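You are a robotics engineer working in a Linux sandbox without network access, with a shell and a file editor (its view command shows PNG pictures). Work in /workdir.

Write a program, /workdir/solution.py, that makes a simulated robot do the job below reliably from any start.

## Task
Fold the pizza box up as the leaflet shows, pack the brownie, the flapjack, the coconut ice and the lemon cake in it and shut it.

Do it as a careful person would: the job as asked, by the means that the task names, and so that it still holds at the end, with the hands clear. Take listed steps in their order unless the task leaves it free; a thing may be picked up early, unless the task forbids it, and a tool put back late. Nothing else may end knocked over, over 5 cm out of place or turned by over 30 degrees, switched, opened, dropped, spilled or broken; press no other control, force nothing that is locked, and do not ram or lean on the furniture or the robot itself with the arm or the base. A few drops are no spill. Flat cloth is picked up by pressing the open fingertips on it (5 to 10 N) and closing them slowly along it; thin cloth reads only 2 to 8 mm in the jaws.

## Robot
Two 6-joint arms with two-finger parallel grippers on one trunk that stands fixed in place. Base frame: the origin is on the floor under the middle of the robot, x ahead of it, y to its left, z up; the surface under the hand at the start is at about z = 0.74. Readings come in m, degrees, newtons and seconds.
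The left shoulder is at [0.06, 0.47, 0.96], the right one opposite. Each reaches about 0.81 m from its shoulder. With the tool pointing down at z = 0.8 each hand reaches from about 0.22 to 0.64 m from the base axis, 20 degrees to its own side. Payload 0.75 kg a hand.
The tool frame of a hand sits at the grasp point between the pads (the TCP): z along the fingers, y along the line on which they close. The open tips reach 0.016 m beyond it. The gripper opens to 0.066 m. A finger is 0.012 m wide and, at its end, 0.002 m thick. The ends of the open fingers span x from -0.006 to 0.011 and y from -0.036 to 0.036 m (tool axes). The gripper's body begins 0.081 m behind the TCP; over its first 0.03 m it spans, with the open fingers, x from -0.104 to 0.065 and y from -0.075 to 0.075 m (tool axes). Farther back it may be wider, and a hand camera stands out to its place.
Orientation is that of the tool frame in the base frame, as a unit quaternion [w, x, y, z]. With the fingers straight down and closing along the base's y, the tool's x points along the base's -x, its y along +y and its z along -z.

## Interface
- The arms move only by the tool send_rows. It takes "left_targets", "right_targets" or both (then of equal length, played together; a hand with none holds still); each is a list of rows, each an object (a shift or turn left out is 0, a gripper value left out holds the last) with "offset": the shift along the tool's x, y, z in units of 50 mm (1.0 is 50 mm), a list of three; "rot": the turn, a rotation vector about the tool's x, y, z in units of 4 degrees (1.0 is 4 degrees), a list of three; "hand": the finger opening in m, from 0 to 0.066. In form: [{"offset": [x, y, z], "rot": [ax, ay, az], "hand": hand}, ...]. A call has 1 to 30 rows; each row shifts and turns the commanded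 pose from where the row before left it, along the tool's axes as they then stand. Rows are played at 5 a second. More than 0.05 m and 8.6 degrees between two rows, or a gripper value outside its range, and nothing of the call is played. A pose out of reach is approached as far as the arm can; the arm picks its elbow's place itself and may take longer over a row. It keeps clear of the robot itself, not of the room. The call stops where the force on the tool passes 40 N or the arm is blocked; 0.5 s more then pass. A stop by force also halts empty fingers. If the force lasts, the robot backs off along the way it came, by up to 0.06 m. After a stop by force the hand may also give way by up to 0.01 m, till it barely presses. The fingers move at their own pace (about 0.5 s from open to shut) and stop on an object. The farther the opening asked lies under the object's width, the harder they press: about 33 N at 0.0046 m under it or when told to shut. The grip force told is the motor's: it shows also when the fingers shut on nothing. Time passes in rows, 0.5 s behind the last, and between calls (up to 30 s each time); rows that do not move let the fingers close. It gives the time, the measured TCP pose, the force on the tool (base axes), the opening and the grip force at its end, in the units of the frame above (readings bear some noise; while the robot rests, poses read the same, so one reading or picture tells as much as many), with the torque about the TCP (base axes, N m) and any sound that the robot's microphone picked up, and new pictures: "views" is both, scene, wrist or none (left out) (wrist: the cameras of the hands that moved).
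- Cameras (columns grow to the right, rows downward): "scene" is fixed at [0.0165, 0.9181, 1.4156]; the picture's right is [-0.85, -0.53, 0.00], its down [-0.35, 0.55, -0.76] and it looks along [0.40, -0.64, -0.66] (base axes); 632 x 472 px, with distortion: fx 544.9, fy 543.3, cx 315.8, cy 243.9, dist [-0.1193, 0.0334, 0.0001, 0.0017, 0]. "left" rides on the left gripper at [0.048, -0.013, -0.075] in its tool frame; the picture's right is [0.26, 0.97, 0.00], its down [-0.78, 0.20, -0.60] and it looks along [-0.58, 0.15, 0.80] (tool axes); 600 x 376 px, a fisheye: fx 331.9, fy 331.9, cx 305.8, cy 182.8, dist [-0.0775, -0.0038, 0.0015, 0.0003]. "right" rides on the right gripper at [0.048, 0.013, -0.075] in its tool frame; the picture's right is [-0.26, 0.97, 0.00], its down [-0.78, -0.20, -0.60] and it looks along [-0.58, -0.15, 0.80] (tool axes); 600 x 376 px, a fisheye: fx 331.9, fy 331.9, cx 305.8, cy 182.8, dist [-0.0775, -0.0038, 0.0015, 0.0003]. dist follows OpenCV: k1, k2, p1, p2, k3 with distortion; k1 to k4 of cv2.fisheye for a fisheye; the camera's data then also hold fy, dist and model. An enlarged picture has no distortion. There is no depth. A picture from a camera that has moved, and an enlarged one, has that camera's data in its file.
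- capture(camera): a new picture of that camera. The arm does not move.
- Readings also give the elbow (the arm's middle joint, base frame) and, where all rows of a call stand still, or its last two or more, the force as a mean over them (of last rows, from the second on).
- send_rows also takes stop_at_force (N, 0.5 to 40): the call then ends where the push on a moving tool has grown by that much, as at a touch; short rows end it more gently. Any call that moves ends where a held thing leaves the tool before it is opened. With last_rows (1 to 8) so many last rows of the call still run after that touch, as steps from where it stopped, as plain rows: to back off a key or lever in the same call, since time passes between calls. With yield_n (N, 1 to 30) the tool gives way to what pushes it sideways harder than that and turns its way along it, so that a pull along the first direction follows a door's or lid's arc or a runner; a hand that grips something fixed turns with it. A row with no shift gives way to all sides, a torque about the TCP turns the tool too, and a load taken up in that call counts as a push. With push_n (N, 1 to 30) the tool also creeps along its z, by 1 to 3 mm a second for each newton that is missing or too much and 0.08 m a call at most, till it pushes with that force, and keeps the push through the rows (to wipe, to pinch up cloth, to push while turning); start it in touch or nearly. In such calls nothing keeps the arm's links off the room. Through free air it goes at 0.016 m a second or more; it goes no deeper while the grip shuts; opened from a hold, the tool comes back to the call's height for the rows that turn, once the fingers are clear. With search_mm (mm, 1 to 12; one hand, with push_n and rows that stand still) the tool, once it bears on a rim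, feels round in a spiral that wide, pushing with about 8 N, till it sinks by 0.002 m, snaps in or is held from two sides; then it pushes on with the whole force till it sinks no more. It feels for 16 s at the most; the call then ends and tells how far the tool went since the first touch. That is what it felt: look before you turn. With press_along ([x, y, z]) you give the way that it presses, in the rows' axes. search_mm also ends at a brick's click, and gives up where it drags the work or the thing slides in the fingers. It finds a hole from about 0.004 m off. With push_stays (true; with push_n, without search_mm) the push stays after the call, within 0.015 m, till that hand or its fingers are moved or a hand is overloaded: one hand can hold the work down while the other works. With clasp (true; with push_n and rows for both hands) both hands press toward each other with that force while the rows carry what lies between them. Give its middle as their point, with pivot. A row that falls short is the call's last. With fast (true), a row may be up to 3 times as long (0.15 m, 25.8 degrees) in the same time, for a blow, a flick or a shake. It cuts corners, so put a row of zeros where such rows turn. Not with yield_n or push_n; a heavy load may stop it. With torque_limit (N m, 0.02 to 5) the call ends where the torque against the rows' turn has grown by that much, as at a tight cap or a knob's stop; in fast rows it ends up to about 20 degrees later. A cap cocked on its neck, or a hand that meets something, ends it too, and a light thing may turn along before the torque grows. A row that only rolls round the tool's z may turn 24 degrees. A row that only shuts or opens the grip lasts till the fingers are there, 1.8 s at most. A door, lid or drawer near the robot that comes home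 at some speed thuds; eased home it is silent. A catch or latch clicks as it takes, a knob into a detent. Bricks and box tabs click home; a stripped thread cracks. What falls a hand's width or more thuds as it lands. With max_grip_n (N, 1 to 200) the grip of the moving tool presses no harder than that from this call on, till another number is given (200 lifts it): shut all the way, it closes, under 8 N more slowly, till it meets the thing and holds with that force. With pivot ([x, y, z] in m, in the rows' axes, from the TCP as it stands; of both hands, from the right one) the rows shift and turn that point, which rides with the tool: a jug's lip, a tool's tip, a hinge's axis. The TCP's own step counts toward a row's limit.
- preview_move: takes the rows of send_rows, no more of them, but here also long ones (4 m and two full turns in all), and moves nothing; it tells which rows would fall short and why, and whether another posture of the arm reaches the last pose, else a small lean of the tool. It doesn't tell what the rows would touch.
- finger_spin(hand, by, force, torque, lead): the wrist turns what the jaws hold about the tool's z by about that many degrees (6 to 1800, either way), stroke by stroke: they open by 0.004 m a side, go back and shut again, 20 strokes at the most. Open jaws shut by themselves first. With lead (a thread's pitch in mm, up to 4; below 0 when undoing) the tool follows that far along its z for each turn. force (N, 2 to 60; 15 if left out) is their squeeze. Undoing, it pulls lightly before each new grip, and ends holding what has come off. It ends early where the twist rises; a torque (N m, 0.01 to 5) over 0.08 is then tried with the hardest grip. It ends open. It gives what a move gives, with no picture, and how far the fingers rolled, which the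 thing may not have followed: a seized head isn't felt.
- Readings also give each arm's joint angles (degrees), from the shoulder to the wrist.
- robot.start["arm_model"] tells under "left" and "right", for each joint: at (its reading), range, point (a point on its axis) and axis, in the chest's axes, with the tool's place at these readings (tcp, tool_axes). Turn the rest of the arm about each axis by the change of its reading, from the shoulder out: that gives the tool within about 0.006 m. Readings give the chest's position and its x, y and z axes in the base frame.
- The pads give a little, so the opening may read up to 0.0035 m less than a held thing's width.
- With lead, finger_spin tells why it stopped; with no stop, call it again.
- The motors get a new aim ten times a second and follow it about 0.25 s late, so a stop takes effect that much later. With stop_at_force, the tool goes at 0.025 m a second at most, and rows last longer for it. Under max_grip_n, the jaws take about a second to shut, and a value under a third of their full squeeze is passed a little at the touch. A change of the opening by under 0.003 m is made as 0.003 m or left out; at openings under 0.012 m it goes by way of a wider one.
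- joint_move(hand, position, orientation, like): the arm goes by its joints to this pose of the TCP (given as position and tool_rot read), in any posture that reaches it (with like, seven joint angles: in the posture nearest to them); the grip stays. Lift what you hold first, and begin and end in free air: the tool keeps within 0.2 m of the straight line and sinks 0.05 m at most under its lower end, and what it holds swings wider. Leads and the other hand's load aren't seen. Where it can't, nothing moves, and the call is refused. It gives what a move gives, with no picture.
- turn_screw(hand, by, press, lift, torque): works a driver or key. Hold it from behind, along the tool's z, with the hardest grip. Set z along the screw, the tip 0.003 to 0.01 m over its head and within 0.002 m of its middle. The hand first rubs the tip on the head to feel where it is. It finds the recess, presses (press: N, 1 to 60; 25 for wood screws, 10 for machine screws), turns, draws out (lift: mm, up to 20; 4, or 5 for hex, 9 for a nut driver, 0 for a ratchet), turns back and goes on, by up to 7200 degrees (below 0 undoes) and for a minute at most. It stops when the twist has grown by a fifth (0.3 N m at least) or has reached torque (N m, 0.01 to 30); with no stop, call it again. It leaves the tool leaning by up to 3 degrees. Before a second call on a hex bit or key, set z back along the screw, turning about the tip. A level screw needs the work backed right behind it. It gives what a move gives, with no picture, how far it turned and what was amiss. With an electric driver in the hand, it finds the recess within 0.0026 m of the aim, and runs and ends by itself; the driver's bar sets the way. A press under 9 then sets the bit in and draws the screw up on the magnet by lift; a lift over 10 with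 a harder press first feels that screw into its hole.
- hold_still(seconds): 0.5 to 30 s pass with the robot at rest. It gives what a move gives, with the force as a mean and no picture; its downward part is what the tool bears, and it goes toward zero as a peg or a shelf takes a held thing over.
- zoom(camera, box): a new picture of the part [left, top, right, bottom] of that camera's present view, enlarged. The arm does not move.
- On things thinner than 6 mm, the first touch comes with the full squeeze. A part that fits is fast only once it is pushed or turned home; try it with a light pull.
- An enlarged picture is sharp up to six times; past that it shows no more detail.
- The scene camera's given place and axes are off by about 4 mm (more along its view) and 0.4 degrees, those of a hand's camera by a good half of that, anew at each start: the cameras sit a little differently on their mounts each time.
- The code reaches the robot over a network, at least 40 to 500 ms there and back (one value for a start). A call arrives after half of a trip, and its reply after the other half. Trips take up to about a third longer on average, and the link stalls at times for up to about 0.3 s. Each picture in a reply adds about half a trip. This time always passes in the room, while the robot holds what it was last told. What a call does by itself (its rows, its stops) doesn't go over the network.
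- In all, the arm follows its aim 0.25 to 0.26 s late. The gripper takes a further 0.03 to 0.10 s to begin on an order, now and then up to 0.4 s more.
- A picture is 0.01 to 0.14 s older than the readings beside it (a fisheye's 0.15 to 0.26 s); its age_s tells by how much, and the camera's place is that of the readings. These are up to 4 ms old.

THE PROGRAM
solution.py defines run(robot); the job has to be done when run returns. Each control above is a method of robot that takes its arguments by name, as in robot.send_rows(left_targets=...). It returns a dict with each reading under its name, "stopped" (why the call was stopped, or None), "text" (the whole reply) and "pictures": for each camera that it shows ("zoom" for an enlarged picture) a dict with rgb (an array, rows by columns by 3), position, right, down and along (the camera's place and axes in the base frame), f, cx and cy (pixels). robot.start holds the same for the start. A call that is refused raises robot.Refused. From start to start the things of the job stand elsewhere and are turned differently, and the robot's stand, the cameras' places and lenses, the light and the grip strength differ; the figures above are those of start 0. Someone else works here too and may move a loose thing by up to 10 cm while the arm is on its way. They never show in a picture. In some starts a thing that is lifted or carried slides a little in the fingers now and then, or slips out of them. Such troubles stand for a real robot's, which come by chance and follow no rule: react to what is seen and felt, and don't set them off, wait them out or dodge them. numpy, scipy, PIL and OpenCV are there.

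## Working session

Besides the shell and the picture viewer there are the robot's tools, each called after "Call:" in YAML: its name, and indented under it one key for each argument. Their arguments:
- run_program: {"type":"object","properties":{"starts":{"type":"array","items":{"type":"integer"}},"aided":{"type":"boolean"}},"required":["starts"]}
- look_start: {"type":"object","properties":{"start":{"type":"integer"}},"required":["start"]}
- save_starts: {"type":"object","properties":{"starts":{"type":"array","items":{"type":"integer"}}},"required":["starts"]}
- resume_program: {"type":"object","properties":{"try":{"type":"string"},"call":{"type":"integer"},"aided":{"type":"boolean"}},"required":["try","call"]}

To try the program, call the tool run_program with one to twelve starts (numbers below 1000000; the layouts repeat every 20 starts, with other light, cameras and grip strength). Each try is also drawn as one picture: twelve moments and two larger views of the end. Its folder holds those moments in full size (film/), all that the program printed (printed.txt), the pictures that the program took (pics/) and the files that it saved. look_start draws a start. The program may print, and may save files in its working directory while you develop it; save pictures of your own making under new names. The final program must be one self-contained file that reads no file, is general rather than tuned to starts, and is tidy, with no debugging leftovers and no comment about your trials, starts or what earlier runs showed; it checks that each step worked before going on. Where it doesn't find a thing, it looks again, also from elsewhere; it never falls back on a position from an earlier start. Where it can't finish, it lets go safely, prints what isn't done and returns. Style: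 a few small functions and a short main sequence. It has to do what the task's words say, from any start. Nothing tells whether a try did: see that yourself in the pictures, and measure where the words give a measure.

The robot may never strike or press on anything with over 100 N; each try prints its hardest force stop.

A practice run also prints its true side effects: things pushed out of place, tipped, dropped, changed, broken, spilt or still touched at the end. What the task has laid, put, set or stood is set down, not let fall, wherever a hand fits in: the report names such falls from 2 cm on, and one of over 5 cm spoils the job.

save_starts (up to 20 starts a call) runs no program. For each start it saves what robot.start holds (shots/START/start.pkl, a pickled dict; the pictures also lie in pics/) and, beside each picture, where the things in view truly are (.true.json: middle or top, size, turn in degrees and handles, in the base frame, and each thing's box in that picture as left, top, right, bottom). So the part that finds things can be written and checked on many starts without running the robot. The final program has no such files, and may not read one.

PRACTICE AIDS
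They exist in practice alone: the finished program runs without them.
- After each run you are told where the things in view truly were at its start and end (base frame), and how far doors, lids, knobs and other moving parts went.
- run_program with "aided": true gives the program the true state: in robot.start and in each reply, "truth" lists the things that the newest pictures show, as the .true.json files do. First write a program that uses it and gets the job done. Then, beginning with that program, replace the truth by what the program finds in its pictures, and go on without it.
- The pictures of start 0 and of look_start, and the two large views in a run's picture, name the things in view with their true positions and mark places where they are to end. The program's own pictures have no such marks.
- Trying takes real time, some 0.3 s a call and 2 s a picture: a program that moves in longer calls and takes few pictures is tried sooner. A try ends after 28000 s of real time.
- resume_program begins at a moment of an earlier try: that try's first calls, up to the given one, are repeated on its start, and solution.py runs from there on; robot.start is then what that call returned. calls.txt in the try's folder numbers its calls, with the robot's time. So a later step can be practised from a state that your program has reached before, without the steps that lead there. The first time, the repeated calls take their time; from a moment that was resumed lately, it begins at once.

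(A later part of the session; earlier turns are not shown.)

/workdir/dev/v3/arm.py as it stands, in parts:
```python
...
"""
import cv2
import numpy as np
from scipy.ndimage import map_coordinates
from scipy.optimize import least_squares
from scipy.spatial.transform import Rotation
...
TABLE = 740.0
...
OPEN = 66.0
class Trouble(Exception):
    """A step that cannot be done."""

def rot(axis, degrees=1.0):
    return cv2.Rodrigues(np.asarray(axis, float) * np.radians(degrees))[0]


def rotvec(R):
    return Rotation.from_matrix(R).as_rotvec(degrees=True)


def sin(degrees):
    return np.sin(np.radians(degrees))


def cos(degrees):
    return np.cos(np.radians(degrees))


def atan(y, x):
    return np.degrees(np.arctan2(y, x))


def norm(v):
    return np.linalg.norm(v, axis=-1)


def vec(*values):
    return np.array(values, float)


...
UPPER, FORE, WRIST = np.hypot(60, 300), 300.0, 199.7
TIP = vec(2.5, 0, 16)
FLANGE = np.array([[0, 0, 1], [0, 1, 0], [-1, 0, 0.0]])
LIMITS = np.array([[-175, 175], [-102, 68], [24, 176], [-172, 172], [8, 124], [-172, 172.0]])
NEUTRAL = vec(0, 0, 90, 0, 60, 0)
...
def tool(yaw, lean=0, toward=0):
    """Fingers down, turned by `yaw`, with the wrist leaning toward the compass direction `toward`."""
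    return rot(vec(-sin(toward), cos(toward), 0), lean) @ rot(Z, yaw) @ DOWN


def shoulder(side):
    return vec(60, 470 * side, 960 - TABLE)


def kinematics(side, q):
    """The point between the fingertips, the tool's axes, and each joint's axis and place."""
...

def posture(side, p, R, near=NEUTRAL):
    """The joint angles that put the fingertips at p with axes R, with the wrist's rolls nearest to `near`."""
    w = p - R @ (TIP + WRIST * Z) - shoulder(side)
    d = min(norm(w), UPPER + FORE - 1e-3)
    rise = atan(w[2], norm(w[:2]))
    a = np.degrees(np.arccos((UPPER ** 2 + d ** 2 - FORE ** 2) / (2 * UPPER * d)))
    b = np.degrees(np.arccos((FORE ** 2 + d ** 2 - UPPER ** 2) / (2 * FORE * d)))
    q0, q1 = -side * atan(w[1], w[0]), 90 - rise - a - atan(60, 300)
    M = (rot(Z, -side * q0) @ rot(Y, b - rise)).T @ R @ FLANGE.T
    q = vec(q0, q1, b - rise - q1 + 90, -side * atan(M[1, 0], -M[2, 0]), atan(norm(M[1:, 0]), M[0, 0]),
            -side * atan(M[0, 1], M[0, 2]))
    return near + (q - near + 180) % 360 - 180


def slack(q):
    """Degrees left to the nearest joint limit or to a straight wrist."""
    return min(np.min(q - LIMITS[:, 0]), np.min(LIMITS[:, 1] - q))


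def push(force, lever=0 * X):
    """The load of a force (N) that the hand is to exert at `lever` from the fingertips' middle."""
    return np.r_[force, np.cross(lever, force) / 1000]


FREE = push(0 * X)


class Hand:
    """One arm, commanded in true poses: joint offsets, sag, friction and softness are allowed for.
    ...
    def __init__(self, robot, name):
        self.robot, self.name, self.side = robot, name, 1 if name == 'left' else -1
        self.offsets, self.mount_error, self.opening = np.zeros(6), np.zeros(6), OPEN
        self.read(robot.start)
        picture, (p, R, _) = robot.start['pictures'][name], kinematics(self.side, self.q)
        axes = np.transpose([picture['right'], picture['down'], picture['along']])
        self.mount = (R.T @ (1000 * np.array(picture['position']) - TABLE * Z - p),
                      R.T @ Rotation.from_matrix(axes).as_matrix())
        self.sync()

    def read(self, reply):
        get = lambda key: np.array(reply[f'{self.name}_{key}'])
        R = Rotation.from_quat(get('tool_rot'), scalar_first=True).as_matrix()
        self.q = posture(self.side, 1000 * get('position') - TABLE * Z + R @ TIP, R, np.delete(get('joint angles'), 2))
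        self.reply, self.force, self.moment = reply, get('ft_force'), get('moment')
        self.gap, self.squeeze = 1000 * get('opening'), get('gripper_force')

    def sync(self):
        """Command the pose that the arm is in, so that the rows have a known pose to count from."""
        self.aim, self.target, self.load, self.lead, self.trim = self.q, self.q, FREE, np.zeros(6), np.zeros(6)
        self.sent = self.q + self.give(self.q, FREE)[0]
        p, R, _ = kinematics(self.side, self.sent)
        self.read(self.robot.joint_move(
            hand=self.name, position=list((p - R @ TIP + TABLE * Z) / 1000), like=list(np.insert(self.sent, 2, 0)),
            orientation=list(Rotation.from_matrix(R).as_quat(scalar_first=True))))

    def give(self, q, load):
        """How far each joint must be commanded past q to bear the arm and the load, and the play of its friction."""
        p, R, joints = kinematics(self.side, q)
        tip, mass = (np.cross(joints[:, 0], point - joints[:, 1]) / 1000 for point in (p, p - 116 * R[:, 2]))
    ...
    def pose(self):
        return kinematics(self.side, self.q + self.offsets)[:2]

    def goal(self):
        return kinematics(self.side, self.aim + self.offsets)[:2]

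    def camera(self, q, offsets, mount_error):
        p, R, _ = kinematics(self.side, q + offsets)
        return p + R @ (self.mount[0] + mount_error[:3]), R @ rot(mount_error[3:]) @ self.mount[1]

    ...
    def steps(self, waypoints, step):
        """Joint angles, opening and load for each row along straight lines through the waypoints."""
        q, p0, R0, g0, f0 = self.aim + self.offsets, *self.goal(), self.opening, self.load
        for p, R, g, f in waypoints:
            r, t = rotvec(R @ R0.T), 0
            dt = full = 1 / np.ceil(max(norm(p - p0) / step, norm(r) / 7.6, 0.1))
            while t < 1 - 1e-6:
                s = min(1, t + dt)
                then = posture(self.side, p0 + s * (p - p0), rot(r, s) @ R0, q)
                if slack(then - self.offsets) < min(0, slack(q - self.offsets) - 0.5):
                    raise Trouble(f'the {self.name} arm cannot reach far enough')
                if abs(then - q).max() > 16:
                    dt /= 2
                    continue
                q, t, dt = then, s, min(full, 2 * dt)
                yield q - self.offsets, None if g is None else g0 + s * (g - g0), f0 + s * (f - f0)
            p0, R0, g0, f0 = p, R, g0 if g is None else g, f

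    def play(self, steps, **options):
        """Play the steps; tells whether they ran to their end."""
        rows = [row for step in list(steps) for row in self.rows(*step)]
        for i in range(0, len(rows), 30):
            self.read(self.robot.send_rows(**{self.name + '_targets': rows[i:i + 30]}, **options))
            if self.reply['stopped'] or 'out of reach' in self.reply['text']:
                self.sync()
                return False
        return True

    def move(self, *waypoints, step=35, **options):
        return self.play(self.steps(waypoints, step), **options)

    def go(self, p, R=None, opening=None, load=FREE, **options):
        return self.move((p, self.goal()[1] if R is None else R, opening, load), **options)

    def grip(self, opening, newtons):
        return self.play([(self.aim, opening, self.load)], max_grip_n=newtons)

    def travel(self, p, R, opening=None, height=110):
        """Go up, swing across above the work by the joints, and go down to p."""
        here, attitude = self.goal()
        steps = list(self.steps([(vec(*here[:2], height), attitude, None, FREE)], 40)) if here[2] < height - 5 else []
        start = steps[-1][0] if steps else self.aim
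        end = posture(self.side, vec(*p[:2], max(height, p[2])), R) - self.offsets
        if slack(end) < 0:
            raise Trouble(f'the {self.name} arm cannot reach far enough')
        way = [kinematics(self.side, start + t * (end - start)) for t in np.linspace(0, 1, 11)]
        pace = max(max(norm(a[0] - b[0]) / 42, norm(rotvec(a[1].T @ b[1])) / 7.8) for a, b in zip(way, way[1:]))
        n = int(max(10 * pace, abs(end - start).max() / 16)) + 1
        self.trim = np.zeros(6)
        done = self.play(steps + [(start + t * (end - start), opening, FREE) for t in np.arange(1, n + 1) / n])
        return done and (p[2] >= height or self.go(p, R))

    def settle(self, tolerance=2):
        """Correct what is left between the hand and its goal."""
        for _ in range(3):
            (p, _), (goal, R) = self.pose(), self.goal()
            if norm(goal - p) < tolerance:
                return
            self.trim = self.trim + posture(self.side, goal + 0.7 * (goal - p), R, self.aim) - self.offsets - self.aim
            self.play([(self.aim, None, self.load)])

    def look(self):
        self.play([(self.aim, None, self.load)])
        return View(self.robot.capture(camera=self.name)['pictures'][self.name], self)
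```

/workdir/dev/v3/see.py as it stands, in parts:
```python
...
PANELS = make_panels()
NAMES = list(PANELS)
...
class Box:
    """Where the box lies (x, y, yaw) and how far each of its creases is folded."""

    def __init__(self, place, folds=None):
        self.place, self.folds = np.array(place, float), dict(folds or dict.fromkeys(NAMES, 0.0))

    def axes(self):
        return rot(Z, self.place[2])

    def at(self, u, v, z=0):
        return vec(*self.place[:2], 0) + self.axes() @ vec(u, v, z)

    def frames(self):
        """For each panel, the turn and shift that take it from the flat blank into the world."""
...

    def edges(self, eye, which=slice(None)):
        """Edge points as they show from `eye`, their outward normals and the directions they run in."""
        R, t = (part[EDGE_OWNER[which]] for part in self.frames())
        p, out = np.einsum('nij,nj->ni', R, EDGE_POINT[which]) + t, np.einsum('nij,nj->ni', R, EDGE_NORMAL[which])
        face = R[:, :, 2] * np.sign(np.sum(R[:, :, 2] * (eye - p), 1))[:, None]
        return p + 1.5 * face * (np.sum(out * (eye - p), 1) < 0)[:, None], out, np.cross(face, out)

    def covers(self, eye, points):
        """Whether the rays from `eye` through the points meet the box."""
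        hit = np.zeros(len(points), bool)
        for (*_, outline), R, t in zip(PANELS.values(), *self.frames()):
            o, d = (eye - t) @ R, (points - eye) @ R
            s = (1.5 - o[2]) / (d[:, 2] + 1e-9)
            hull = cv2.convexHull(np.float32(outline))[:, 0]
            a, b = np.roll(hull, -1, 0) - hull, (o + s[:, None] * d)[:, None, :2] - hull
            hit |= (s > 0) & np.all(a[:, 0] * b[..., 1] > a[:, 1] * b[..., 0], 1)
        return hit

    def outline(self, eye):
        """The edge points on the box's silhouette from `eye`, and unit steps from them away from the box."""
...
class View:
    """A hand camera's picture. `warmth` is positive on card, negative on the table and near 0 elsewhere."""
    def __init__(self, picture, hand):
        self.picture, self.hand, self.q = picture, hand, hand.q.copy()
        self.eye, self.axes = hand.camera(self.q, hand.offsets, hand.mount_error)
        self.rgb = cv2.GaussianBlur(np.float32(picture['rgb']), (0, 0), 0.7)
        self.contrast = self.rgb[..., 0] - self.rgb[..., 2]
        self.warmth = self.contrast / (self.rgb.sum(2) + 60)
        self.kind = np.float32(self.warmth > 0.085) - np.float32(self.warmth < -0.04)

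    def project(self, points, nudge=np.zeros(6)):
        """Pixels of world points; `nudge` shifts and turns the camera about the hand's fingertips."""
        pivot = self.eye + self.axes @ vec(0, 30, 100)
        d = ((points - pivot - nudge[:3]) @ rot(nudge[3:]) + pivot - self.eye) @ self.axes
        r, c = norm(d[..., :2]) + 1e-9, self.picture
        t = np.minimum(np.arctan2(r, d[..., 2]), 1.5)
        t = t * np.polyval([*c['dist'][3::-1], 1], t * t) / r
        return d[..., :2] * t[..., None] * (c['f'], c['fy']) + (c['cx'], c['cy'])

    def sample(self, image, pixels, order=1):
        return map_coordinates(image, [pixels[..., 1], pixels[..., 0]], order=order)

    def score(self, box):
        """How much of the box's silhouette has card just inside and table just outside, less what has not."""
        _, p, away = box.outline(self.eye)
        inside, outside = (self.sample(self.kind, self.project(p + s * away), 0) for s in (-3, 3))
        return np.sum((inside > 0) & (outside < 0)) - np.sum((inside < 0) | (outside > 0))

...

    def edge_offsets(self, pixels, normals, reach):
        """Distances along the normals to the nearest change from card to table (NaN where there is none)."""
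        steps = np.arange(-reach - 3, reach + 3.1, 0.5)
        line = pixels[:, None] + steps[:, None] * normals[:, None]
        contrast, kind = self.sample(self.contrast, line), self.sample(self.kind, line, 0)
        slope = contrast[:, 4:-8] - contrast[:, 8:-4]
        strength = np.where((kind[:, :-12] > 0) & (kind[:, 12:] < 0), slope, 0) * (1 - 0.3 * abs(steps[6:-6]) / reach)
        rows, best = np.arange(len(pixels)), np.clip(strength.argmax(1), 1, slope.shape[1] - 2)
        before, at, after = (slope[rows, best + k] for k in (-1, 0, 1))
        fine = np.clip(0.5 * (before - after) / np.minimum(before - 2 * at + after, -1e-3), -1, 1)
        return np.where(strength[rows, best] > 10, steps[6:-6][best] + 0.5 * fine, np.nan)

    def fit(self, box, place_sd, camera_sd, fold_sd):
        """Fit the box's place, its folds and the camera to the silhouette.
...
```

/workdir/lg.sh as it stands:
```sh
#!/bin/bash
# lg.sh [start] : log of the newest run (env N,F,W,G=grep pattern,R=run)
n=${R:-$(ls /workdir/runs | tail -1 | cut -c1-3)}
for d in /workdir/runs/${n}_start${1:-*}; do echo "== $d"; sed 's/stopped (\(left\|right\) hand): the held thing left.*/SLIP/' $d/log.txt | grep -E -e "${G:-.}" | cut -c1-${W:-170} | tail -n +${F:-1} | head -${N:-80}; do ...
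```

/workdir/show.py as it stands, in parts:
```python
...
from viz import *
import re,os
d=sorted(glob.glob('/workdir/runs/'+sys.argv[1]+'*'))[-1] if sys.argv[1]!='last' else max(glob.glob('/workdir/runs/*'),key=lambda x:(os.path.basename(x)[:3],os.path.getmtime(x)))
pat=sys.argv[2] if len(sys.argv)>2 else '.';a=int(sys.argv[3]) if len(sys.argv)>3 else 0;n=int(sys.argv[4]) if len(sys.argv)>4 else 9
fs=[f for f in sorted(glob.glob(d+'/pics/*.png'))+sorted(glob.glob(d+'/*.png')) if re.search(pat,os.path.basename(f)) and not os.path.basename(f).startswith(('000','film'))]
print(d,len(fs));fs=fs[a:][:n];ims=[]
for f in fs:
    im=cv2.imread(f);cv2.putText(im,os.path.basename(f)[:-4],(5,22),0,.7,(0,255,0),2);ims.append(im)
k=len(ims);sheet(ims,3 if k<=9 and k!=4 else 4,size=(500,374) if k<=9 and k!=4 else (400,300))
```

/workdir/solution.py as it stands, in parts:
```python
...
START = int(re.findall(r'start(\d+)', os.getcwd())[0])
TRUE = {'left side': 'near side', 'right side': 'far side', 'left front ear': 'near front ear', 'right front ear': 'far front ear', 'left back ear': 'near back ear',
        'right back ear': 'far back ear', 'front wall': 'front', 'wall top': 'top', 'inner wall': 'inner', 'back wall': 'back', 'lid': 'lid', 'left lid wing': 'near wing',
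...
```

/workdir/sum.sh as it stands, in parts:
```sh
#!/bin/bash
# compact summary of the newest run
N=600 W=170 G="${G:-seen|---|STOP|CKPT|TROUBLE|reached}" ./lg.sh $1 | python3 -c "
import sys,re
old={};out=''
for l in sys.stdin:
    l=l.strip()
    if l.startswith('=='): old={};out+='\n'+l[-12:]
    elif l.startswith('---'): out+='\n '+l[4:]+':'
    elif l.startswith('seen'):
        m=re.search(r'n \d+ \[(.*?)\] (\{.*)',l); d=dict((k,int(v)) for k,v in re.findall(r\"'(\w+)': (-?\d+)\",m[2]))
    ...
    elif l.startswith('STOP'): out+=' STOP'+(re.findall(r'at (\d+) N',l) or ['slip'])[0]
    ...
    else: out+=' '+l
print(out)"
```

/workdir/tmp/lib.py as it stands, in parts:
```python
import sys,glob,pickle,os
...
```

```bash
cd /workdir; grep -h "click" runs/042_start38/log.txt | cut -c1-250; grep -n "" runs/042_start38/log.txt | sed -n 1,45p | cut -c1-130; echo; R=043 ./sum.sh 38; R=045 ./sum.sh 38; R=039 ./sum.sh 38
```

```text
r#616 @302,66,56 e-4,2,-2 F6,0,28 M-23,-22 a26,51 g0.0/26 T=81 I=100 [360,150,-1]  heard: click, click
1:--- roll
2:l#597 @385,12,108 e-1,1,-3 F-4,5,0 M-1,-6 a0,2 g51.9/0 F=49 nf=83 I=73 NS=84 ff=79 FS=80 nb=78 fb=80 [356,150,0] 
3:l#598 @386,50,60 e-2,0,3 F1,-4,5 M15,8 a-1,-6 g48.8/0 F=69 nf=86 T=3 I=103 ff=101 [357,152,0] 
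4:l#599 @386,74,53 e-1,0,-0 F1,-5,10 M20,4 a14,-18 g42.6/0 F=88 nf=89 ff=129 FS=92 
5:l#600 @386,70,58 e-1,-1,2 F-2,2,0 M2,-5 a1,-7 g39.9/1 F=77 nf=87 ff=87 FS=82 [357,154,0] 
6:  STOP stopped in row 5 (left hand): the held thing left the tool; the commanded pose is now the  ['-1,0,0', '0,0,-0']
7:l#602 @386,71,26 e-0,1,0 F-2,3,0 M-4,2 a2,1 g28.2/2 F=90 nf=90 T=12 I=134 NS=88 ff=90 FS=88 [360,151,-1] 
8:l#603 @386,60,20 e2,5,-1 F-4,6,10 M16,-3 a13,-5 g19.2/6 T=32 I=130 [361,150,-1] 
9:l#604 @386,60,20 e2,4,-2 F-2,2,7 M1,8 a10,-5 g15.1/16 T=40 I=128 
10:l#605 @386,60,19 e2,3,-3 F-3,2,7 M-8,-4 a7,-7 g12.0/18 T=47 I=126 [361,149,-1] 
11:l#606 @386,60,19 e2,2,-3 F-3,2,6 M1,-1 a7,-7 g11.7/7 T=52 I=123 
12:r#607 @279,68,186 e-4,3,-6 F-2,-5,-1 M3,4 a-2,0 g0.0/26 T=55 
13:r#608 @302,66,66 e1,-2,-2 F0,0,1 M-2,0 a-3,2 g0.0/27 T=57 I=121 
14:r#609 @302,66,66 e1,-4,-4 F-1,-4,1 M3,0 a-7,1 g0.0/26 
15:r#610 @302,66,66 e2,-1,-2 F-0,-2,0 M-2,1 a-0,-1 g0.0/26 T=59 
16:r#611 @302,66,66 e0,-1,-2 F-1,-4,-0 M3,-4 a-3,-0 g0.0/26 
17:r#612 @302,66,56 e-4,1,1 F1,-3,14 M-16,-11 a5,15 g0.0/26 I=119 [361,150,-1] 
18:{'front': 90.5, 'top': 60.3, 'inner': 119.2, 'near side': 89.2, 'far side': 89.1, 'near front ear': 90.0}
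19:r#614 @302,66,56 e-4,2,-1 F3,-3,23 M-21,-18 a16,36 g0.0/25 T=70 I=110 
20:{'front': 90.5, 'top': 70.2, 'inner': 109.8, 'near side': 89.2, 'far side': 89.1, 'near front ear': 90.0}
21:r#616 @302,66,56 e-4,2,-2 F6,0,28 M-23,-22 a26,51 g0.0/26 T=81 I=100 [360,150,-1]  heard: click, click
22:{'front': 90.5, 'top': 80.7, 'inner': 99.7, 'near side': 89.2, 'far side': 89.1, 'near front ear': 90.0}
23:r#619 @297,69,54 e0,0,1 F-1,2,3 M-14,0 a-0,-0 g0.0/26 
24:{'front': 90.5, 'top': 80.8, 'inner': 99.6, 'near side': 89.2, 'far side': 89.1, 'near front ear': 90.0}
25:r#622 @297,68,54 e-0,-1,1 F-1,-2,1 M-2,4 a0,2 g0.0/26 [360,150,-1 tilt1] 
26:{'front': 89.6, 'top': 80.9, 'inner': 99.5, 'near side': 89.2, 'far side': 89.1, 'near front ear': 89.6}
27:r#624 @302,66,66 e-1,2,3 F-1,-0,-0 M1,1 a1,0 g0.0/26 [360,150,-1] 
28:r#625 @279,68,186 e-1,2,-1 F0,0,-2 M-2,-1 a2,-1 g0.0/26 
29:l#627 @386,60,19 e1,1,-6 F0,1,1 M-1,-1 a8,-8 g30.0/0 T=79 
30:l#628 @389,60,120 e0,2,0 F0,0,-2 M-2,-3 a3,-3 g30.0/0 
31:l#629 @360,89,130 e1,0,1 F2,-3,-1 M2,6 a2,1 g66.0/0 
32:  seen [ 1.5 -0.8  0.1] n 58 [360. 150.  -1.] {'F': 90, 'nf': 90, 'T': 79, 'I': 100, 'NS': 89, 'ff': 90, 'FS': 89, 'nb': 78, 'f
33:CKPT roll 631


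/043_start38
 wings: [360,150,-1]F=90 nf=90 T=79 I=100 NS=89 ff=90 FS=89 nb=78 fb=80  r22/5 [361,149,-1]fw=5  r69/74 [355,150,-1]fw=36  r159/158 [353,148,-1]fw=85  [353,148,-1] [400,131,0] r45/46 STOP47 [399,130,0]nw=18  r93/74 [403,130,-1]nw=39  r162/157 [403,130,-1]nw=83  CKPT wings 761
 flap: [403,130,-1] STOP40 r17/1 [434,114,5] STOP41 r31/12 [472,106,12]fl=12  TROUBLE the left arm cannot reach far enough

/045_start38
 flap: [403,130,-1]F=90 nf=90 T=79 I=100 NS=89 ff=90 FS=89 nb=78 fb=80 fw=84 nw=83  STOP40 r17/2 [431,116,4]fl=3  r50/48 [455,104,9]fl=20  r107/104 [458,103,10]fl=55  CKPT flap 821
 back: [440,106,8] CKPT back 833
 lift: CKPT lift 859
 tuck: TROUBLE the right arm cannot reach far enough

/039_start38
 front: [366,256,0]nf=82 I=87 NS=82 ff=76 FS=80 nb=78 fb=80  [361,220,-1] r49/46 [363,225,-2]F=15  r66/66 [365,229,-3]F=24 FS=76  r92/90 [365,231,-3]F=52 I=73  CKPT front 577
 roll: [365,231,-3] STOP43 [368,206,-2]T=28 I=85 ff=82 FS=83  CKPT roll 612
```

```bash
cd /workdir
python3 - <<'EOF'
import re
s=open('dev/v3/arm.py').read()
s=s.replace('''import cv2
import numpy as np
from scipy.ndimage import map_coordinates
''','''import re
from contextlib import suppress

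import cv2
import numpy as np
from scipy import ndimage
''')
s=s.replace('''def rot(axis, degrees=1.0):
    return cv2.Rodrigues(np.asarray(axis, float) * np.radians(degrees))[0]
''','''class Stopped(Trouble):
    """A move that was cut short."""


def rot(axis, degrees=1.0):
    return Rotation.from_rotvec(np.multiply.outer(degrees, axis), degrees=True).as_matrix()
''')
a=s.index('def posture(');b=s.index('def push(')
s=s[:a]+'''def posture(side, p, R, near=NEUTRAL):
    """The joint angles that put the fingertips at p with axes R, with the wrist's rolls nearest to `near`."""
    w = p - R @ (TIP + WRIST * Z) - shoulder(side)
    d = np.minimum(norm(w), UPPER + FORE - 1e-3)
    heading, rise = atan(w[..., 1], w[..., 0]), atan(w[..., 2], norm(w[..., :2]))
    a = np.degrees(np.arccos((UPPER ** 2 + d ** 2 - FORE ** 2) / (2 * UPPER * d)))
    b = np.degrees(np.arccos((FORE ** 2 + d ** 2 - UPPER ** 2) / (2 * FORE * d)))
    M = (rot(Y, rise - b) @ rot(Z, -heading) @ R @ FLANGE.T).T
    q = np.stack([-side * heading, 90 - rise - a - atan(60, 300), a + b + atan(60, 300), -side * atan(M[0, 1], -M[0, 2]),
                  atan(np.hypot(M[0, 1], M[0, 2]), M[0, 0]), -side * atan(M[1, 0], M[2, 0])], -1)
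    return near + (q - near + 180) % 360 - 180


def slack(q):
    """Degrees left to the nearest joint limit or to a straight wrist."""
    return np.minimum(q - LIMITS[:, 0], LIMITS[:, 1] - q).min(-1)


def hull(gap):
    """The outermost points of a hand, from its fingertips' middle in tool axes."""
    half = [(26, gap / 2 + 26, -71), (-30, gap / 2 + 26, -71), (16, 75, -88), (-20, 75, -88), (16, 75, -114),
            (-20, 75, -114), (63, 28, -86), (63, 28, -110), (-110, 22, -105), (-114, 22, -150), (0, 35, -216)]
    return np.array(half + [(x, -y, z) for x, y, z in half])


'''+s[b:]
s=s.replace('''        self.offsets, self.mount_error, self.opening = np.zeros(6), np.zeros(6), OPEN
''','''        self.offsets, self.mount_error, self.opening, self.parked = np.zeros(6), np.zeros(6), OPEN, False
''')
s=s.replace('''        self.read(self.robot.joint_move(
            hand=self.name, position=list((p - R @ TIP + TABLE * Z) / 1000), like=list(np.insert(self.sent, 2, 0)),
            orientation=list(Rotation.from_matrix(R).as_quat(scalar_first=True))))
''','''        try:
            self.read(self.robot.joint_move(
                hand=self.name, position=list((p - R @ TIP + TABLE * Z) / 1000), like=list(np.insert(self.sent, 2, 0)),
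                orientation=list(Rotation.from_matrix(R).as_quat(scalar_first=True))))
        except self.robot.Refused:
            self.sent = self.q
''')
s=s.replace("raise Trouble(f'the {self.name} arm cannot reach far enough')","raise Stopped(f'the {self.name} arm cannot reach far enough')")
a=s.index('    def play(');b=s.index('    def move(')
s=s[:a]+'''    def play(self, steps, **options):
        """Play the steps, going on after a slip in the fingers; tells whether there was none."""
        steps, self.parked = list(steps), False
        rows = [(i, row) for i, step in enumerate(steps) for row in self.rows(*step)]
        for first in range(0, len(rows), 30):
            owners, targets = zip(*rows[first:first + 30])
            self.read(self.robot.send_rows(**{self.name + '_targets': list(targets)}, **options))
            slip = re.search(r'row (\\d+).*held thing left', self.reply['stopped'] or '')
            if self.reply['stopped'] or 'out of reach' in self.reply['text']:
                self.sync()
                if not slip:
                    raise Stopped(f'the {self.name} arm was held up')
                self.play(steps[owners[int(slip[1]) - 1]:], **options)
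                return False
        return True

'''+s[b:]
s=s.replace('''        done = self.play(steps + [(start + t * (end - start), opening, FREE) for t in np.arange(1, n + 1) / n])
        return done and (p[2] >= height or self.go(p, R))
''','''        self.play(steps + [(start + t * (end - start), opening, FREE) for t in np.arange(1, n + 1) / n])
        if p[2] < height:
            self.go(p, R)

    def park(self):
        if not self.parked:
            self.travel(vec(280, 410 * self.side, 240 + 30 * self.side), tool(0), OPEN, max(140, self.goal()[0][2]))
            self.parked = True

    def retreat(self):
        """Ease the grip, and draw back and up out of whatever the hand was doing."""
        p, R = self.pose()
        if p[2] < 110:
            with suppress(Stopped):
                self.go(p, R)
                self.grip(min(OPEN, self.gap + 14), 200)
            with suppress(Stopped):
                self.move(*[(p - 15 * R[:, 2] + z * Z, R, None, FREE) for z in (0, 115 - p[2])])
''')
open('dev/arm.py','w').write(s)

s=open('dev/v3/see.py').read()
s=s.replace('map_coordinates(','ndimage.map_coordinates(')
s=s.replace('''    """Where the box lies (x, y, yaw) and how far each of its creases is folded."""

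    def __init__(self, place, folds=None):
        self.place, self.folds = np.array(place, float), dict(folds or dict.fromkeys(NAMES, 0.0))
''','''    """Where the box lies (x, y, yaw), how far each of its creases is folded, and how sure that is."""

    def __init__(self, place, folds=None):
        self.place, self.folds, self.doubts = np.array(place, float), dict(folds or dict.fromkeys(NAMES, 0.0)), {}

    def expect(self, name, fold, doubt):
        self.folds[name], self.doubts[name] = fold, doubt
''')
s=s.replace('''            hull = cv2.convexHull(np.float32(outline))[:, 0]
            a, b = np.roll(hull, -1, 0) - hull, (o + s[:, None] * d)[:, None, :2] - hull
''','''            corners = cv2.convexHull(np.float32(outline))[:, 0]
            a, b = np.roll(corners, -1, 0) - corners, (o + s[:, None] * d)[:, None, :2] - corners
''')
s=s.replace('''        self.eye, self.axes = hand.camera(self.q, hand.offsets, hand.mount_error)
        self.rgb =''','''        self.place_camera()
        self.rgb =''')
s=s.replace('''    def project(self''','''    def place_camera(self):
        self.eye, self.axes = self.hand.camera(self.q, self.hand.offsets, self.hand.mount_error)

    def project(self''')
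a=s.index('    def score(');b=s.index('    def edge_offsets(')
s=s[:a]+'''    def agreement(self, box):
        """How many points of the box's silhouette have card just inside and table just outside, and how many have not."""
        _, p, away = box.outline(self.eye)
        inside, outside = (self.sample(self.kind, self.project(p + s * away), 0) for s in (-3, 3))
        return np.sum((inside > 0) & (outside < 0)), np.sum((inside < 0) | (outside > 0))

    def score(self, box):
        return np.subtract(*self.agreement(box))

    def search(self, box, reach, spin):
        """The box at the best of a grid of places around its own."""
        _, p, away = box.outline(self.eye)
        steps = np.arange(-reach, reach + 1, 10.0)
        shifts = np.stack(np.meshgrid(steps, steps, [0]), -1).reshape(-1, 1, 3)
        centre, best = box.at(0, 0), (-np.inf, 0)
        for turn in np.arange(-spin, spin + 1, 3.0):
            inside, outside = (self.sample(self.kind, self.project(
                (p[::4] + s * away[::4] - centre) @ rot(Z, turn).T + centre + shifts), 0) for s in (-9, 9))
            scores = np.sum((inside > 0) & (outside < 0), 1) - 0.5 * np.sum((inside < 0) | (outside > 0), 1)
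            if scores.max() > best[0]:
                best = scores.max(), vec(*shifts[scores.argmax(), 0, :2], turn)
        return Box(box.place + best[1], box.folds)

'''+s[b:]
s=s.rstrip()+'''

    def refold(self, box, name, doubt):
        """The box with one fold at the angle, near its own, that matches the picture best."""
        trials = [(Box(box.place, {**box.folds, name: box.folds[name] + change}), change)
                  for change in np.arange(-3 * doubt, 3 * doubt + 1, 4) if box.folds[name] + change > -2]
        return max(trials, key=lambda trial: self.score(trial[0]) - (trial[1] / doubt) ** 2)[0]

    def follow(self, box, reach=60, spin=12):
        """Bring the box's place and folds up to date, if the picture shows it well; tells whether it does."""
        fits = []
        for seen in (box, self.search(box, reach, spin)):
            seen = self.fit(seen, (8, 3), (0.5, 0.15), {})[0]
            for name in (name for name, doubt in box.doubts.items() if doubt > 8):
                seen = self.refold(seen, name, box.doubts[name])
            fits.append(self.fit(seen, (8, 3), (0.5, 0.15), box.doubts))
        seen, _, covariance, _ = fits[self.score(fits[1][0]) > self.score(fits[0][0]) + 6]
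        agreeing, against = self.agreement(seen)
        if agreeing < 30 or against > 0.2 * agreeing:
            return False
        box.place, box.folds = seen.place, seen.folds
        box.doubts = dict(zip(box.doubts, np.maximum(2.5, np.sqrt(np.diag(covariance)[9:]))))
        return True


'''
s=s.replace("fits[self.score(fits[1][0]) > self.score(fits[0][0]) + 6]","fits[int(self.score(fits[1][0]) > self.score(fits[0][0]) + 6)]")
open('dev/see.py','w').write(s)
EOF
cat > dev/cal.py <<'EOF'
# ------------------------------------------------------------------ calibration
# Viewpoints: x and y from the box's middle, z, then yaw, lean and the direction of the lean.
SURVEY = {'left': [(-100, 110, 170, 0, 0, 0), (-40, 220, 130, -90, 0, 0), (-10, 320, 150, -120, 20, 90),
                   (-50, 100, 120, -90, 35, 0), (20, 100, 120, -90, 35, 180), (-50, 0, 130, 0, 30, 90),
                   (-50, 40, 130, 90, 10, 90), (-50, 200, 140, 90, 30, 90), (-80, 260, 140, 0, 25, -90)],
          'right': [(-80, -250, 200, 60, 10, -110), (-40, -260, 130, 90, 0, 0), (-80, -170, 130, 0, 30, -90),
                    (-50, -150, 130, -90, 40, -110), (0, -220, 150, 130, 20, 180), (-120, -220, 140, 45, 20, 0)]}
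LEAFLET_SLOPE = 0.36


def look_from(hand, box, p, R):
    """Look from p or near it: within reach, and no farther out than the blank shows the table to be clear."""
    points = p + hull(OPEN) @ R.T
    p[0] = max(240, p[0] - max(0, np.max(points[:, 0] - LEAFLET_SLOPE * points[:, 2]) - max(450, box.place[0] + 100)))
    while slack(posture(hand.side, p, R)) < 6 and abs(p[1]) < 470:
        p[1] += 20 * hand.side
    hand.travel(p, R, OPEN)
    return hand.look()


def sighting(view, box):
    """The camera's pose in the box frame, measured in one picture of the flat blank, with its covariance."""
    _, nudge, covariance, support = view.fit(box, (0.01, 0.01), (20, 5), {})
    pivot, R = view.eye + view.axes @ vec(0, 30, 100) + nudge[:3], rot(nudge[3:]) @ view.axes
    noise = covariance[3:9, 3:9] + np.diag(np.repeat([0.9, 0.2], 3) ** 2)
    B = box.axes()
    return view, (pivot - box.at(0, 0)) @ B, B.T @ R, np.linalg.inv(np.linalg.cholesky(noise)), support


def adjust(hands, box, sightings):
    """Find the joint offsets, camera mounts and box place that explain the sightings; returns their misfits."""
    def misfits(x):
        B, errors = rot(Z, x[2]), []
        for view, pivot, R, whiten, _ in sightings:
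            eye, axes = view.hand.camera(view.q, *x[3:].reshape(2, 2, 6)[hands.index(view.hand)])
            shift = B @ pivot + vec(*x[:2], 0) - eye - axes @ vec(0, 30, 100)
            errors.append(whiten @ np.r_[shift, rotvec(B @ R @ axes.T)])
        return np.reshape(errors, (-1, 6))

    sd = np.tile(np.repeat([2.5, 2.5, 0.3], (6, 3, 3)), 2)
    x = np.r_[box.place, np.ravel([(hand.offsets, hand.mount_error) for hand in hands])]
    x = least_squares(lambda x: np.r_[misfits(x).ravel(), x[3:] / sd], x, loss='soft_l1', f_scale=2, ftol=1e-4).x
    box.place = x[:3]
    for hand, (offsets, mount_error) in zip(hands, x[3:].reshape(2, 2, 6)):
        hand.offsets, hand.mount_error = offsets, mount_error
    return norm(misfits(x))


def calibrate(hands):
    """Find the flat blank and use it as a target for both arms and their cameras; returns it and the pictures."""
    for y in (240, 140, 340):
        for hand in hands:
            hand.offsets, hand.mount_error = np.zeros(6), np.zeros(6)
        hands[0].travel(vec(270, y, 260), tool(0), OPEN)
        views, sightings = [hands[0].look()], []
        box = views[0].search(Box((350, 200, 0)), 200, 45)
        for hand in hands:
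            for x, y, z, *attitude in SURVEY[hand.name]:
                views.append(look_from(hand, box, box.at(0, 0) + (x, y, z), tool(*attitude)))
                best = max((sighting(views[-1], seen) for seen in (box, views[-1].search(box, 50, 9))), key=lambda s: s[-1])
                sightings += [best] * int(best[-1] > 40)
                misfits = adjust(hands, box, sightings)
            hand.park()
        if np.sum(misfits < 6) >= 13:
            return box, views
    raise Trouble('the flat box is not to be seen clearly')


EOF
cat > tmp/t1.py <<'EOF'
exec(open('/workdir/tmp/lib.py').read())
rng=np.random.default_rng(0)
q=NEUTRAL+rng.normal(size=(5,6))*20
P,R=map(np.array,zip(*[kinematics(1,x)[:2] for x in q]))
print(abs(posture(1,P,R)-q).max(), abs(posture(1,P[0],R[0])-q[0]).max(), slack(q))
P,R=map(np.array,zip(*[kinematics(-1,x)[:2] for x in q]))
print(abs(posture(-1,P,R)-q).max())
for side,name in((1,'left'),(-1,'right')):
  for x,y,z,*a in SURVEY[name]:
    pts=vec(x,y,z)+hull(66)@tool(*a).T
    print(name,x,y,np.max(pts[:,0]-.36*pts[:,2]).round(),pts[:,2].min().round(),pts[:,0].min().round())
EOF
python3 tmp/t1.py
```

```text
5.684341886080802e-14 4.263256414560601e-14 [41.29 39.53 41.08 38.7  42.85]
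5.684341886080802e-14
left -100 110 -89.0 241.0 -163.0
left -40 220 -43.0 201.0 -115.0
left -10 320 -24.0 199.0 -86.0
left -50 100 15.0 144.0 -61.0
left 20 100 -49.0 144.0 -133.0
left -50 0 -16.0 162.0 -113.0
left -50 40 -52.0 195.0 -125.0
left -50 200 -49.0 176.0 -125.0
left -80 260 -51.0 179.0 -143.0
right -80 -250 -114.0 264.0 -160.0
right -40 -260 -43.0 201.0 -115.0
right -80 -170 -46.0 162.0 -143.0
right -50 -150 -68.0 139.0 -149.0
right 0 -220 -52.0 195.0 -136.0
right -120 -220 -68.0 185.0 -152.0
```

```bash
cd /workdir; cat > dev/room.py <<'EOF'
# ------------------------------------------------------------------ finding room
CELL = 5.0
XS, YS = np.arange(60, 860, CELL), np.arange(-520, 920, CELL)
CELLS = np.stack(np.meshgrid(XS, YS, [0.0], indexing='ij'), -1)[:, :, 0]
PLACES = np.mgrid[240:481:10, 20:441:14, -32:33:8].reshape(3, -1).T.astype(float)
HANDY_PLACE = vec(370, 160, 0)
ENOUGH, AMPLE = 7, 20


class Table:
    """Where the slab lies, and how far the table is clear at each y, from its near edge to the things at the back."""

    def __init__(self, views, box, cakes):
        bare = box.covers(box.at(0, 0, 1e5), CELLS.reshape(-1, 3)).reshape(CELLS.shape[:2])
        for view in views:
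            bare |= (view.sample(view.warmth, view.project(CELLS), 0) < -0.09) & (norm(CELLS - view.eye) < 3 * view.eye[2])
        bare = ndimage.binary_closing(bare, iterations=2)
        slab = ~bare & (np.min([norm(CELLS[..., :2] - cake[:2]) for cake in cakes], 0) < 90)
        run = np.zeros(bare.shape)
        for i in range(len(XS)):
            run[i] = (run[i - 1] + CELL) * (bare[i] | slab[i])
        self.near = ndimage.median_filter(XS[run.argmax(0)] - run.max(0) + CELL, 21)
        self.far = ndimage.minimum_filter1d(XS[run.argmax(0)], 5)
        self.slab = CELL * (ndimage.distance_transform_edt(~slab) - ndimage.distance_transform_edt(slab))

    def clearance(self, points):
        """How far the points are from the leaflet and the other things at the back, and from the slab."""
        x, y, z = points[..., 0], points[..., 1], points[..., 2]
        slab = ndimage.map_coordinates(self.slab, [(x - XS[0]) / CELL, (y - YS[0]) / CELL], order=1, mode='nearest')
        return np.minimum(np.interp(y, YS, self.far) + LEAFLET_SLOPE * z - x, np.maximum(slab, z - 30))

    def bearing(self, points):
        """How far the points lie inside the table's near edge."""
        return points[..., 0] - np.interp(points[..., 1], YS, self.near)


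def off_platform(points):
    """How far the points are from the platform that the arms stand on."""
    return np.maximum(points[..., 0] - 175, np.maximum(points[..., 2] - 100, 20 - points[..., 2]))


class Bench:
    """The two hands, the box, the cakes and the table, as far as they are known."""

    def __init__(self, robot):
        self.robot, self.left, self.right = robot, Hand(robot, 'left'), Hand(robot, 'right')
        self.box = self.cakes = self.table = None

    def moved(self, points, places):
        """Where the points would be if they went with the box to each of the places."""
        turns = rot(Z, places[:, 2] - self.box.place[2])
        return (points - self.box.at(0, 0)) @ turns.transpose(0, 2, 1) + (places * (1, 1, 0))[:, None]

    def box_room(self, places):
        points = self.moved(self.box.edges(Z)[0][::5], places)
        corners = self.moved(np.array([self.box.at(-86.5, v) for v in (-90, 90)]), places)
        return np.minimum(np.minimum(self.table.clearance(points), off_platform(points) + 10).min(1),
                          self.table.bearing(corners).min(1)) + 5

    def hand_room(self, hand, way, places):
        """The least room that the hand has along the way, in mm, with a degree of a joint's range as 1.5 mm."""
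        q, room, turns = NEUTRAL, np.inf, rot(Z, places[:, 2] - self.box.place[2])
        for p, R, gap, _ in way:
            shape = np.r_[[0 * X, Y * gap / 2, -Y * gap / 2], hull(gap)]
            points = self.moved(p + shape @ R.T, places)
            q = posture(hand.side, points[:, 0], turns @ R, q)
            true, read = (kinematics(hand.side, posture(hand.side, p, R) - k * hand.offsets) for k in (0, 1))
            drift = read[0] - true[0] + shape @ (read[1] - true[1]).T
            room = np.minimum(room, np.min([
                1.5 * slack(q - hand.offsets), self.table.clearance(points[:, 3:]).min(1),
                off_platform(points[:, 3:] + drift[3:]).min(1), off_platform(points[:, 3:]).min(1) + 4,
                self.table.bearing(points[:, :3]).min(1) + 100 * (p[2] > 12)], 0))
        return room

    def rooms(self, options, places):
        """The room for each option, a list of (hand, way), at each place; the earlier options are preferred."""
        return np.array([np.minimum(AMPLE, np.min([self.hand_room(*part, places) for part in option], 0)) - 0.5 * i
                         for i, option in enumerate(options.values())])

    def choose(self, options):
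        return list(options)[self.rooms(options, self.box.place[None]).argmax()]

    def look_over(self, u, v, turn=-90):
        """Look at the box from above the point (u, v), or as near to there as the left hand can go."""
        self.right.park()
        self.left.height = max(110, self.box.top() + 35)
        p, R = self.box.at(u, v, max(125, self.left.height)), tool(self.box.place[2] + turn)
        spots = [p + t * (vec(310, 280, p[2] + 40) - p) for t in np.linspace(0, 1, 7)]
        self.left.travel(spots[self.choose({i: [(self.left, [(spot, R, OPEN, FREE)])] for i, spot in enumerate(spots)})], R, OPEN)
        return self.left.look().follow(self.box)

    def inspect(self, *viewpoint):
        """See how the box lies; if it is not where it was, search for it from higher up."""
        for y, yaw in ((0, 0), (100, -90), (-60, 40), (160, -30)):
            if self.look_over(*viewpoint):
                return
            self.left.travel(vec(290, max(160, self.box.place[1] + 70 + y), max(240, self.left.height)), tool(yaw), OPEN)
            self.box.doubts = {name: max(doubt, 10) for name, doubt in self.box.doubts.items()}
            self.left.look().follow(self.box, 130, 45)
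        raise Trouble('the box is not to be seen clearly')

    def handles(self):
        """The ways to take the box by a standing side."""
        box = self.box
        return {(name, turn): [(self.left, [(box.point(name, u, 0), tool(box.place[2] + turn), 34, FREE)])]
                for name, u in (('near side', -115), ('far side', 115)) for turn in (-90, 90) if box.folds[name] > 56}

    def carry(self, way, place):
        """Slide the box to a new place by the side that `way` leads to."""
        hand, box, (p, R, opening, _) = self.left, self.box, way[0]
        hand.travel(p + 50 * Z, R, opening)
        hand.go(p, R)
        hand.grip(0, 28)
        places = np.linspace(box.place, place, 5)[1:]
        hand.move(*[(point[0], rot(Z, yaw - box.place[2]) @ R, None, FREE)
                    for point, yaw in zip(self.moved(p[None], places), places[:, 2])], step=20)
        box.place = place.copy()
        hand.grip(22, 200)
        hand.go(hand.goal()[0] + 50 * Z)

    def arrange(self, options):
        """Slide the box to a better place if none of the options has room where it is; tells whether it was moved."""
        room = lambda places: np.minimum(self.rooms(options, places).max(0), self.box_room(places))
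        here, handles = self.box.place[None], self.handles()
        if room(here)[0] >= ENOUGH - 4 or not handles:
            return False
        path = [here + t * (PLACES - here) for t in (0.25, 0.5, 0.75, 1)]
        scrape = np.min([self.box_room(places) for places in path], 0) - min(ENOUGH, self.box_room(here)[0] - 3)
        reach = np.minimum(self.rooms(handles, here), np.min([self.rooms(handles, places) for places in path], 0))
        worth = room(PLACES) + 2 * np.minimum(0, np.minimum(scrape, reach.max(0) - 2))
        best = np.argmax(worth - 0.025 * norm((PLACES - HANDY_PLACE) * (1, 1, 4)))
        if worth[best] < room(here)[0] + 4:
            return False
        self.carry(list(handles.values())[reach[:, best].argmax()][0][1], PLACES[best])
        return True

    def prepare(self, options, *viewpoint):
        """Bring the box to where one of options() has room, and return the key of the option to use."""
        for _ in range(2):
            if not self.arrange(options()):
                break
            self.inspect(*viewpoint)
        return self.choose(options())

    def persist(self, what, done, step, tries):
        """Repeat a step till done() sees that it has worked; after a stop the hands draw back first."""
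        for tries_left in range(tries, -1, -1):
            try:
                if done():
                    return
                if tries_left:
                    step()
            except Stopped:
                self.right.retreat()
                self.left.retreat()
        raise Trouble(what)


EOF
python3 - <<'EOF'
s=open('/workdir/dev/see.py').read()
s=s.replace('''    def edges(self''','''    def point(self, name, u, v, z=1.5):
        """Where the point (u, v, z) of the flat blank now is, on the named panel."""
        R, t = (part[NAMES.index(name)] for part in self.frames())
        return R @ vec(u, v, z) + t

    def top(self):
        return self.edges(Z)[0][:, 2].max()

    def edges(self''')
s=s.replace('np.maximum(2.5, np.sqrt','np.maximum(3.5, np.sqrt')
open('/workdir/dev/see.py','w').write(s)
s=open('/workdir/dev/arm.py').read()
s=s.replace("self.opening, self.parked = np.zeros(6), np.zeros(6), OPEN, False","self.opening, self.parked, self.height = np.zeros(6), np.zeros(6), OPEN, False, 110")
s=s.replace('''    def travel(self, p, R, opening=None, height=110):
        """Go up, swing across above the work by the joints, and go down to p."""
        here, attitude = self.goal()
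''','''    def travel(self, p, R, opening=None, height=None):
        """Go up, swing across above the work by the joints, and go down to p."""
        (here, attitude), height = self.goal(), height or self.height
''')
s=s.replace("OPEN, max(140, self.goal()[0][2]))","OPEN, max(140, self.height, self.goal()[0][2]))")
open('/workdir/dev/arm.py','w').write(s)
EOF
cat > dev/ops.py <<'EOF'
# ------------------------------------------------------------------ creasing a panel with one hand
WIDTH = {'side': 51.5, 'wing': 44.4, 'flap': 42.5, 'inner': 55.4, 'front': 58.5}
LEEWAY = {'side': 55, 'wing': 30}


def springback(angle):
    """The angle at which a crease rests after it has been folded to `angle`."""
    return max(0, 0.58 * (angle - 12))


class Straddle:
    """A hand astride a crease: one fingertip, `inside` from it, pins the card while the other works the panel."""

    def __init__(self, hand, box, name, shift=0, twist=0):
        _, (u, v), outward, _ = PANELS['top' if name == 'inner' else name]
        self.hand, self.crease, self.out = hand, box.at(u, v + shift, 3), box.axes() @ vec(cos(outward), sin(outward), 0)
        self.upright, self.twist = tool(box.place[2] - (90 if outward % 180 == 0 else 0)), twist
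        self.width, self.rest = WIDTH[name.split()[-1]], max(0, box.folds[name])
        self.rolled, self.reached = name == 'front', self.rest
        self.detour = 10 * self.out * (self.rolled and self.rest < 15)
        self.inside = min(40, 62 - self.width * cos(self.rest) - 0.06 * self.rest)
        self.force, self.wanted, self.extra, self.lean, self.lag = 0 * Z, 18 * Z, Z - self.out, 0, 0

    def way(self):
        return [self.at(lean, gap) for lean, gap in ((-3, OPEN), (12, 60), (20, 58), (28, 54), (36, 46), (45, 20))]

    def at(self, lean, gap, opening=None, z=0):
        """The waypoint at a lean toward the card's middle. A sideways twist keeps the wrist from straightening."""
        twist, lean = self.twist * np.clip(lean - 16, 0, 18), lean + self.lag
        n = self.out * cos(lean) + Z * sin(lean)
        anchor = self.crease - self.inside * self.out + (z + 6 * abs(sin(twist))) * Z
        return (anchor + n * gap / 2, rot(n, twist) @ rot(np.cross(self.out, Z), lean) @ self.upright,
                gap if opening is None else opening, push(self.force, -n * gap / 2))

    def step(self, press, drag, lean, gap, opening, squeeze):
        """Go to a lean, pressing down and dragging inward, with corrections for how the last step ended."""
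        hand, (p, R) = self.hand, self.hand.pose()
        n = R[:, 1] * np.sign(R[:, 1] @ self.out)
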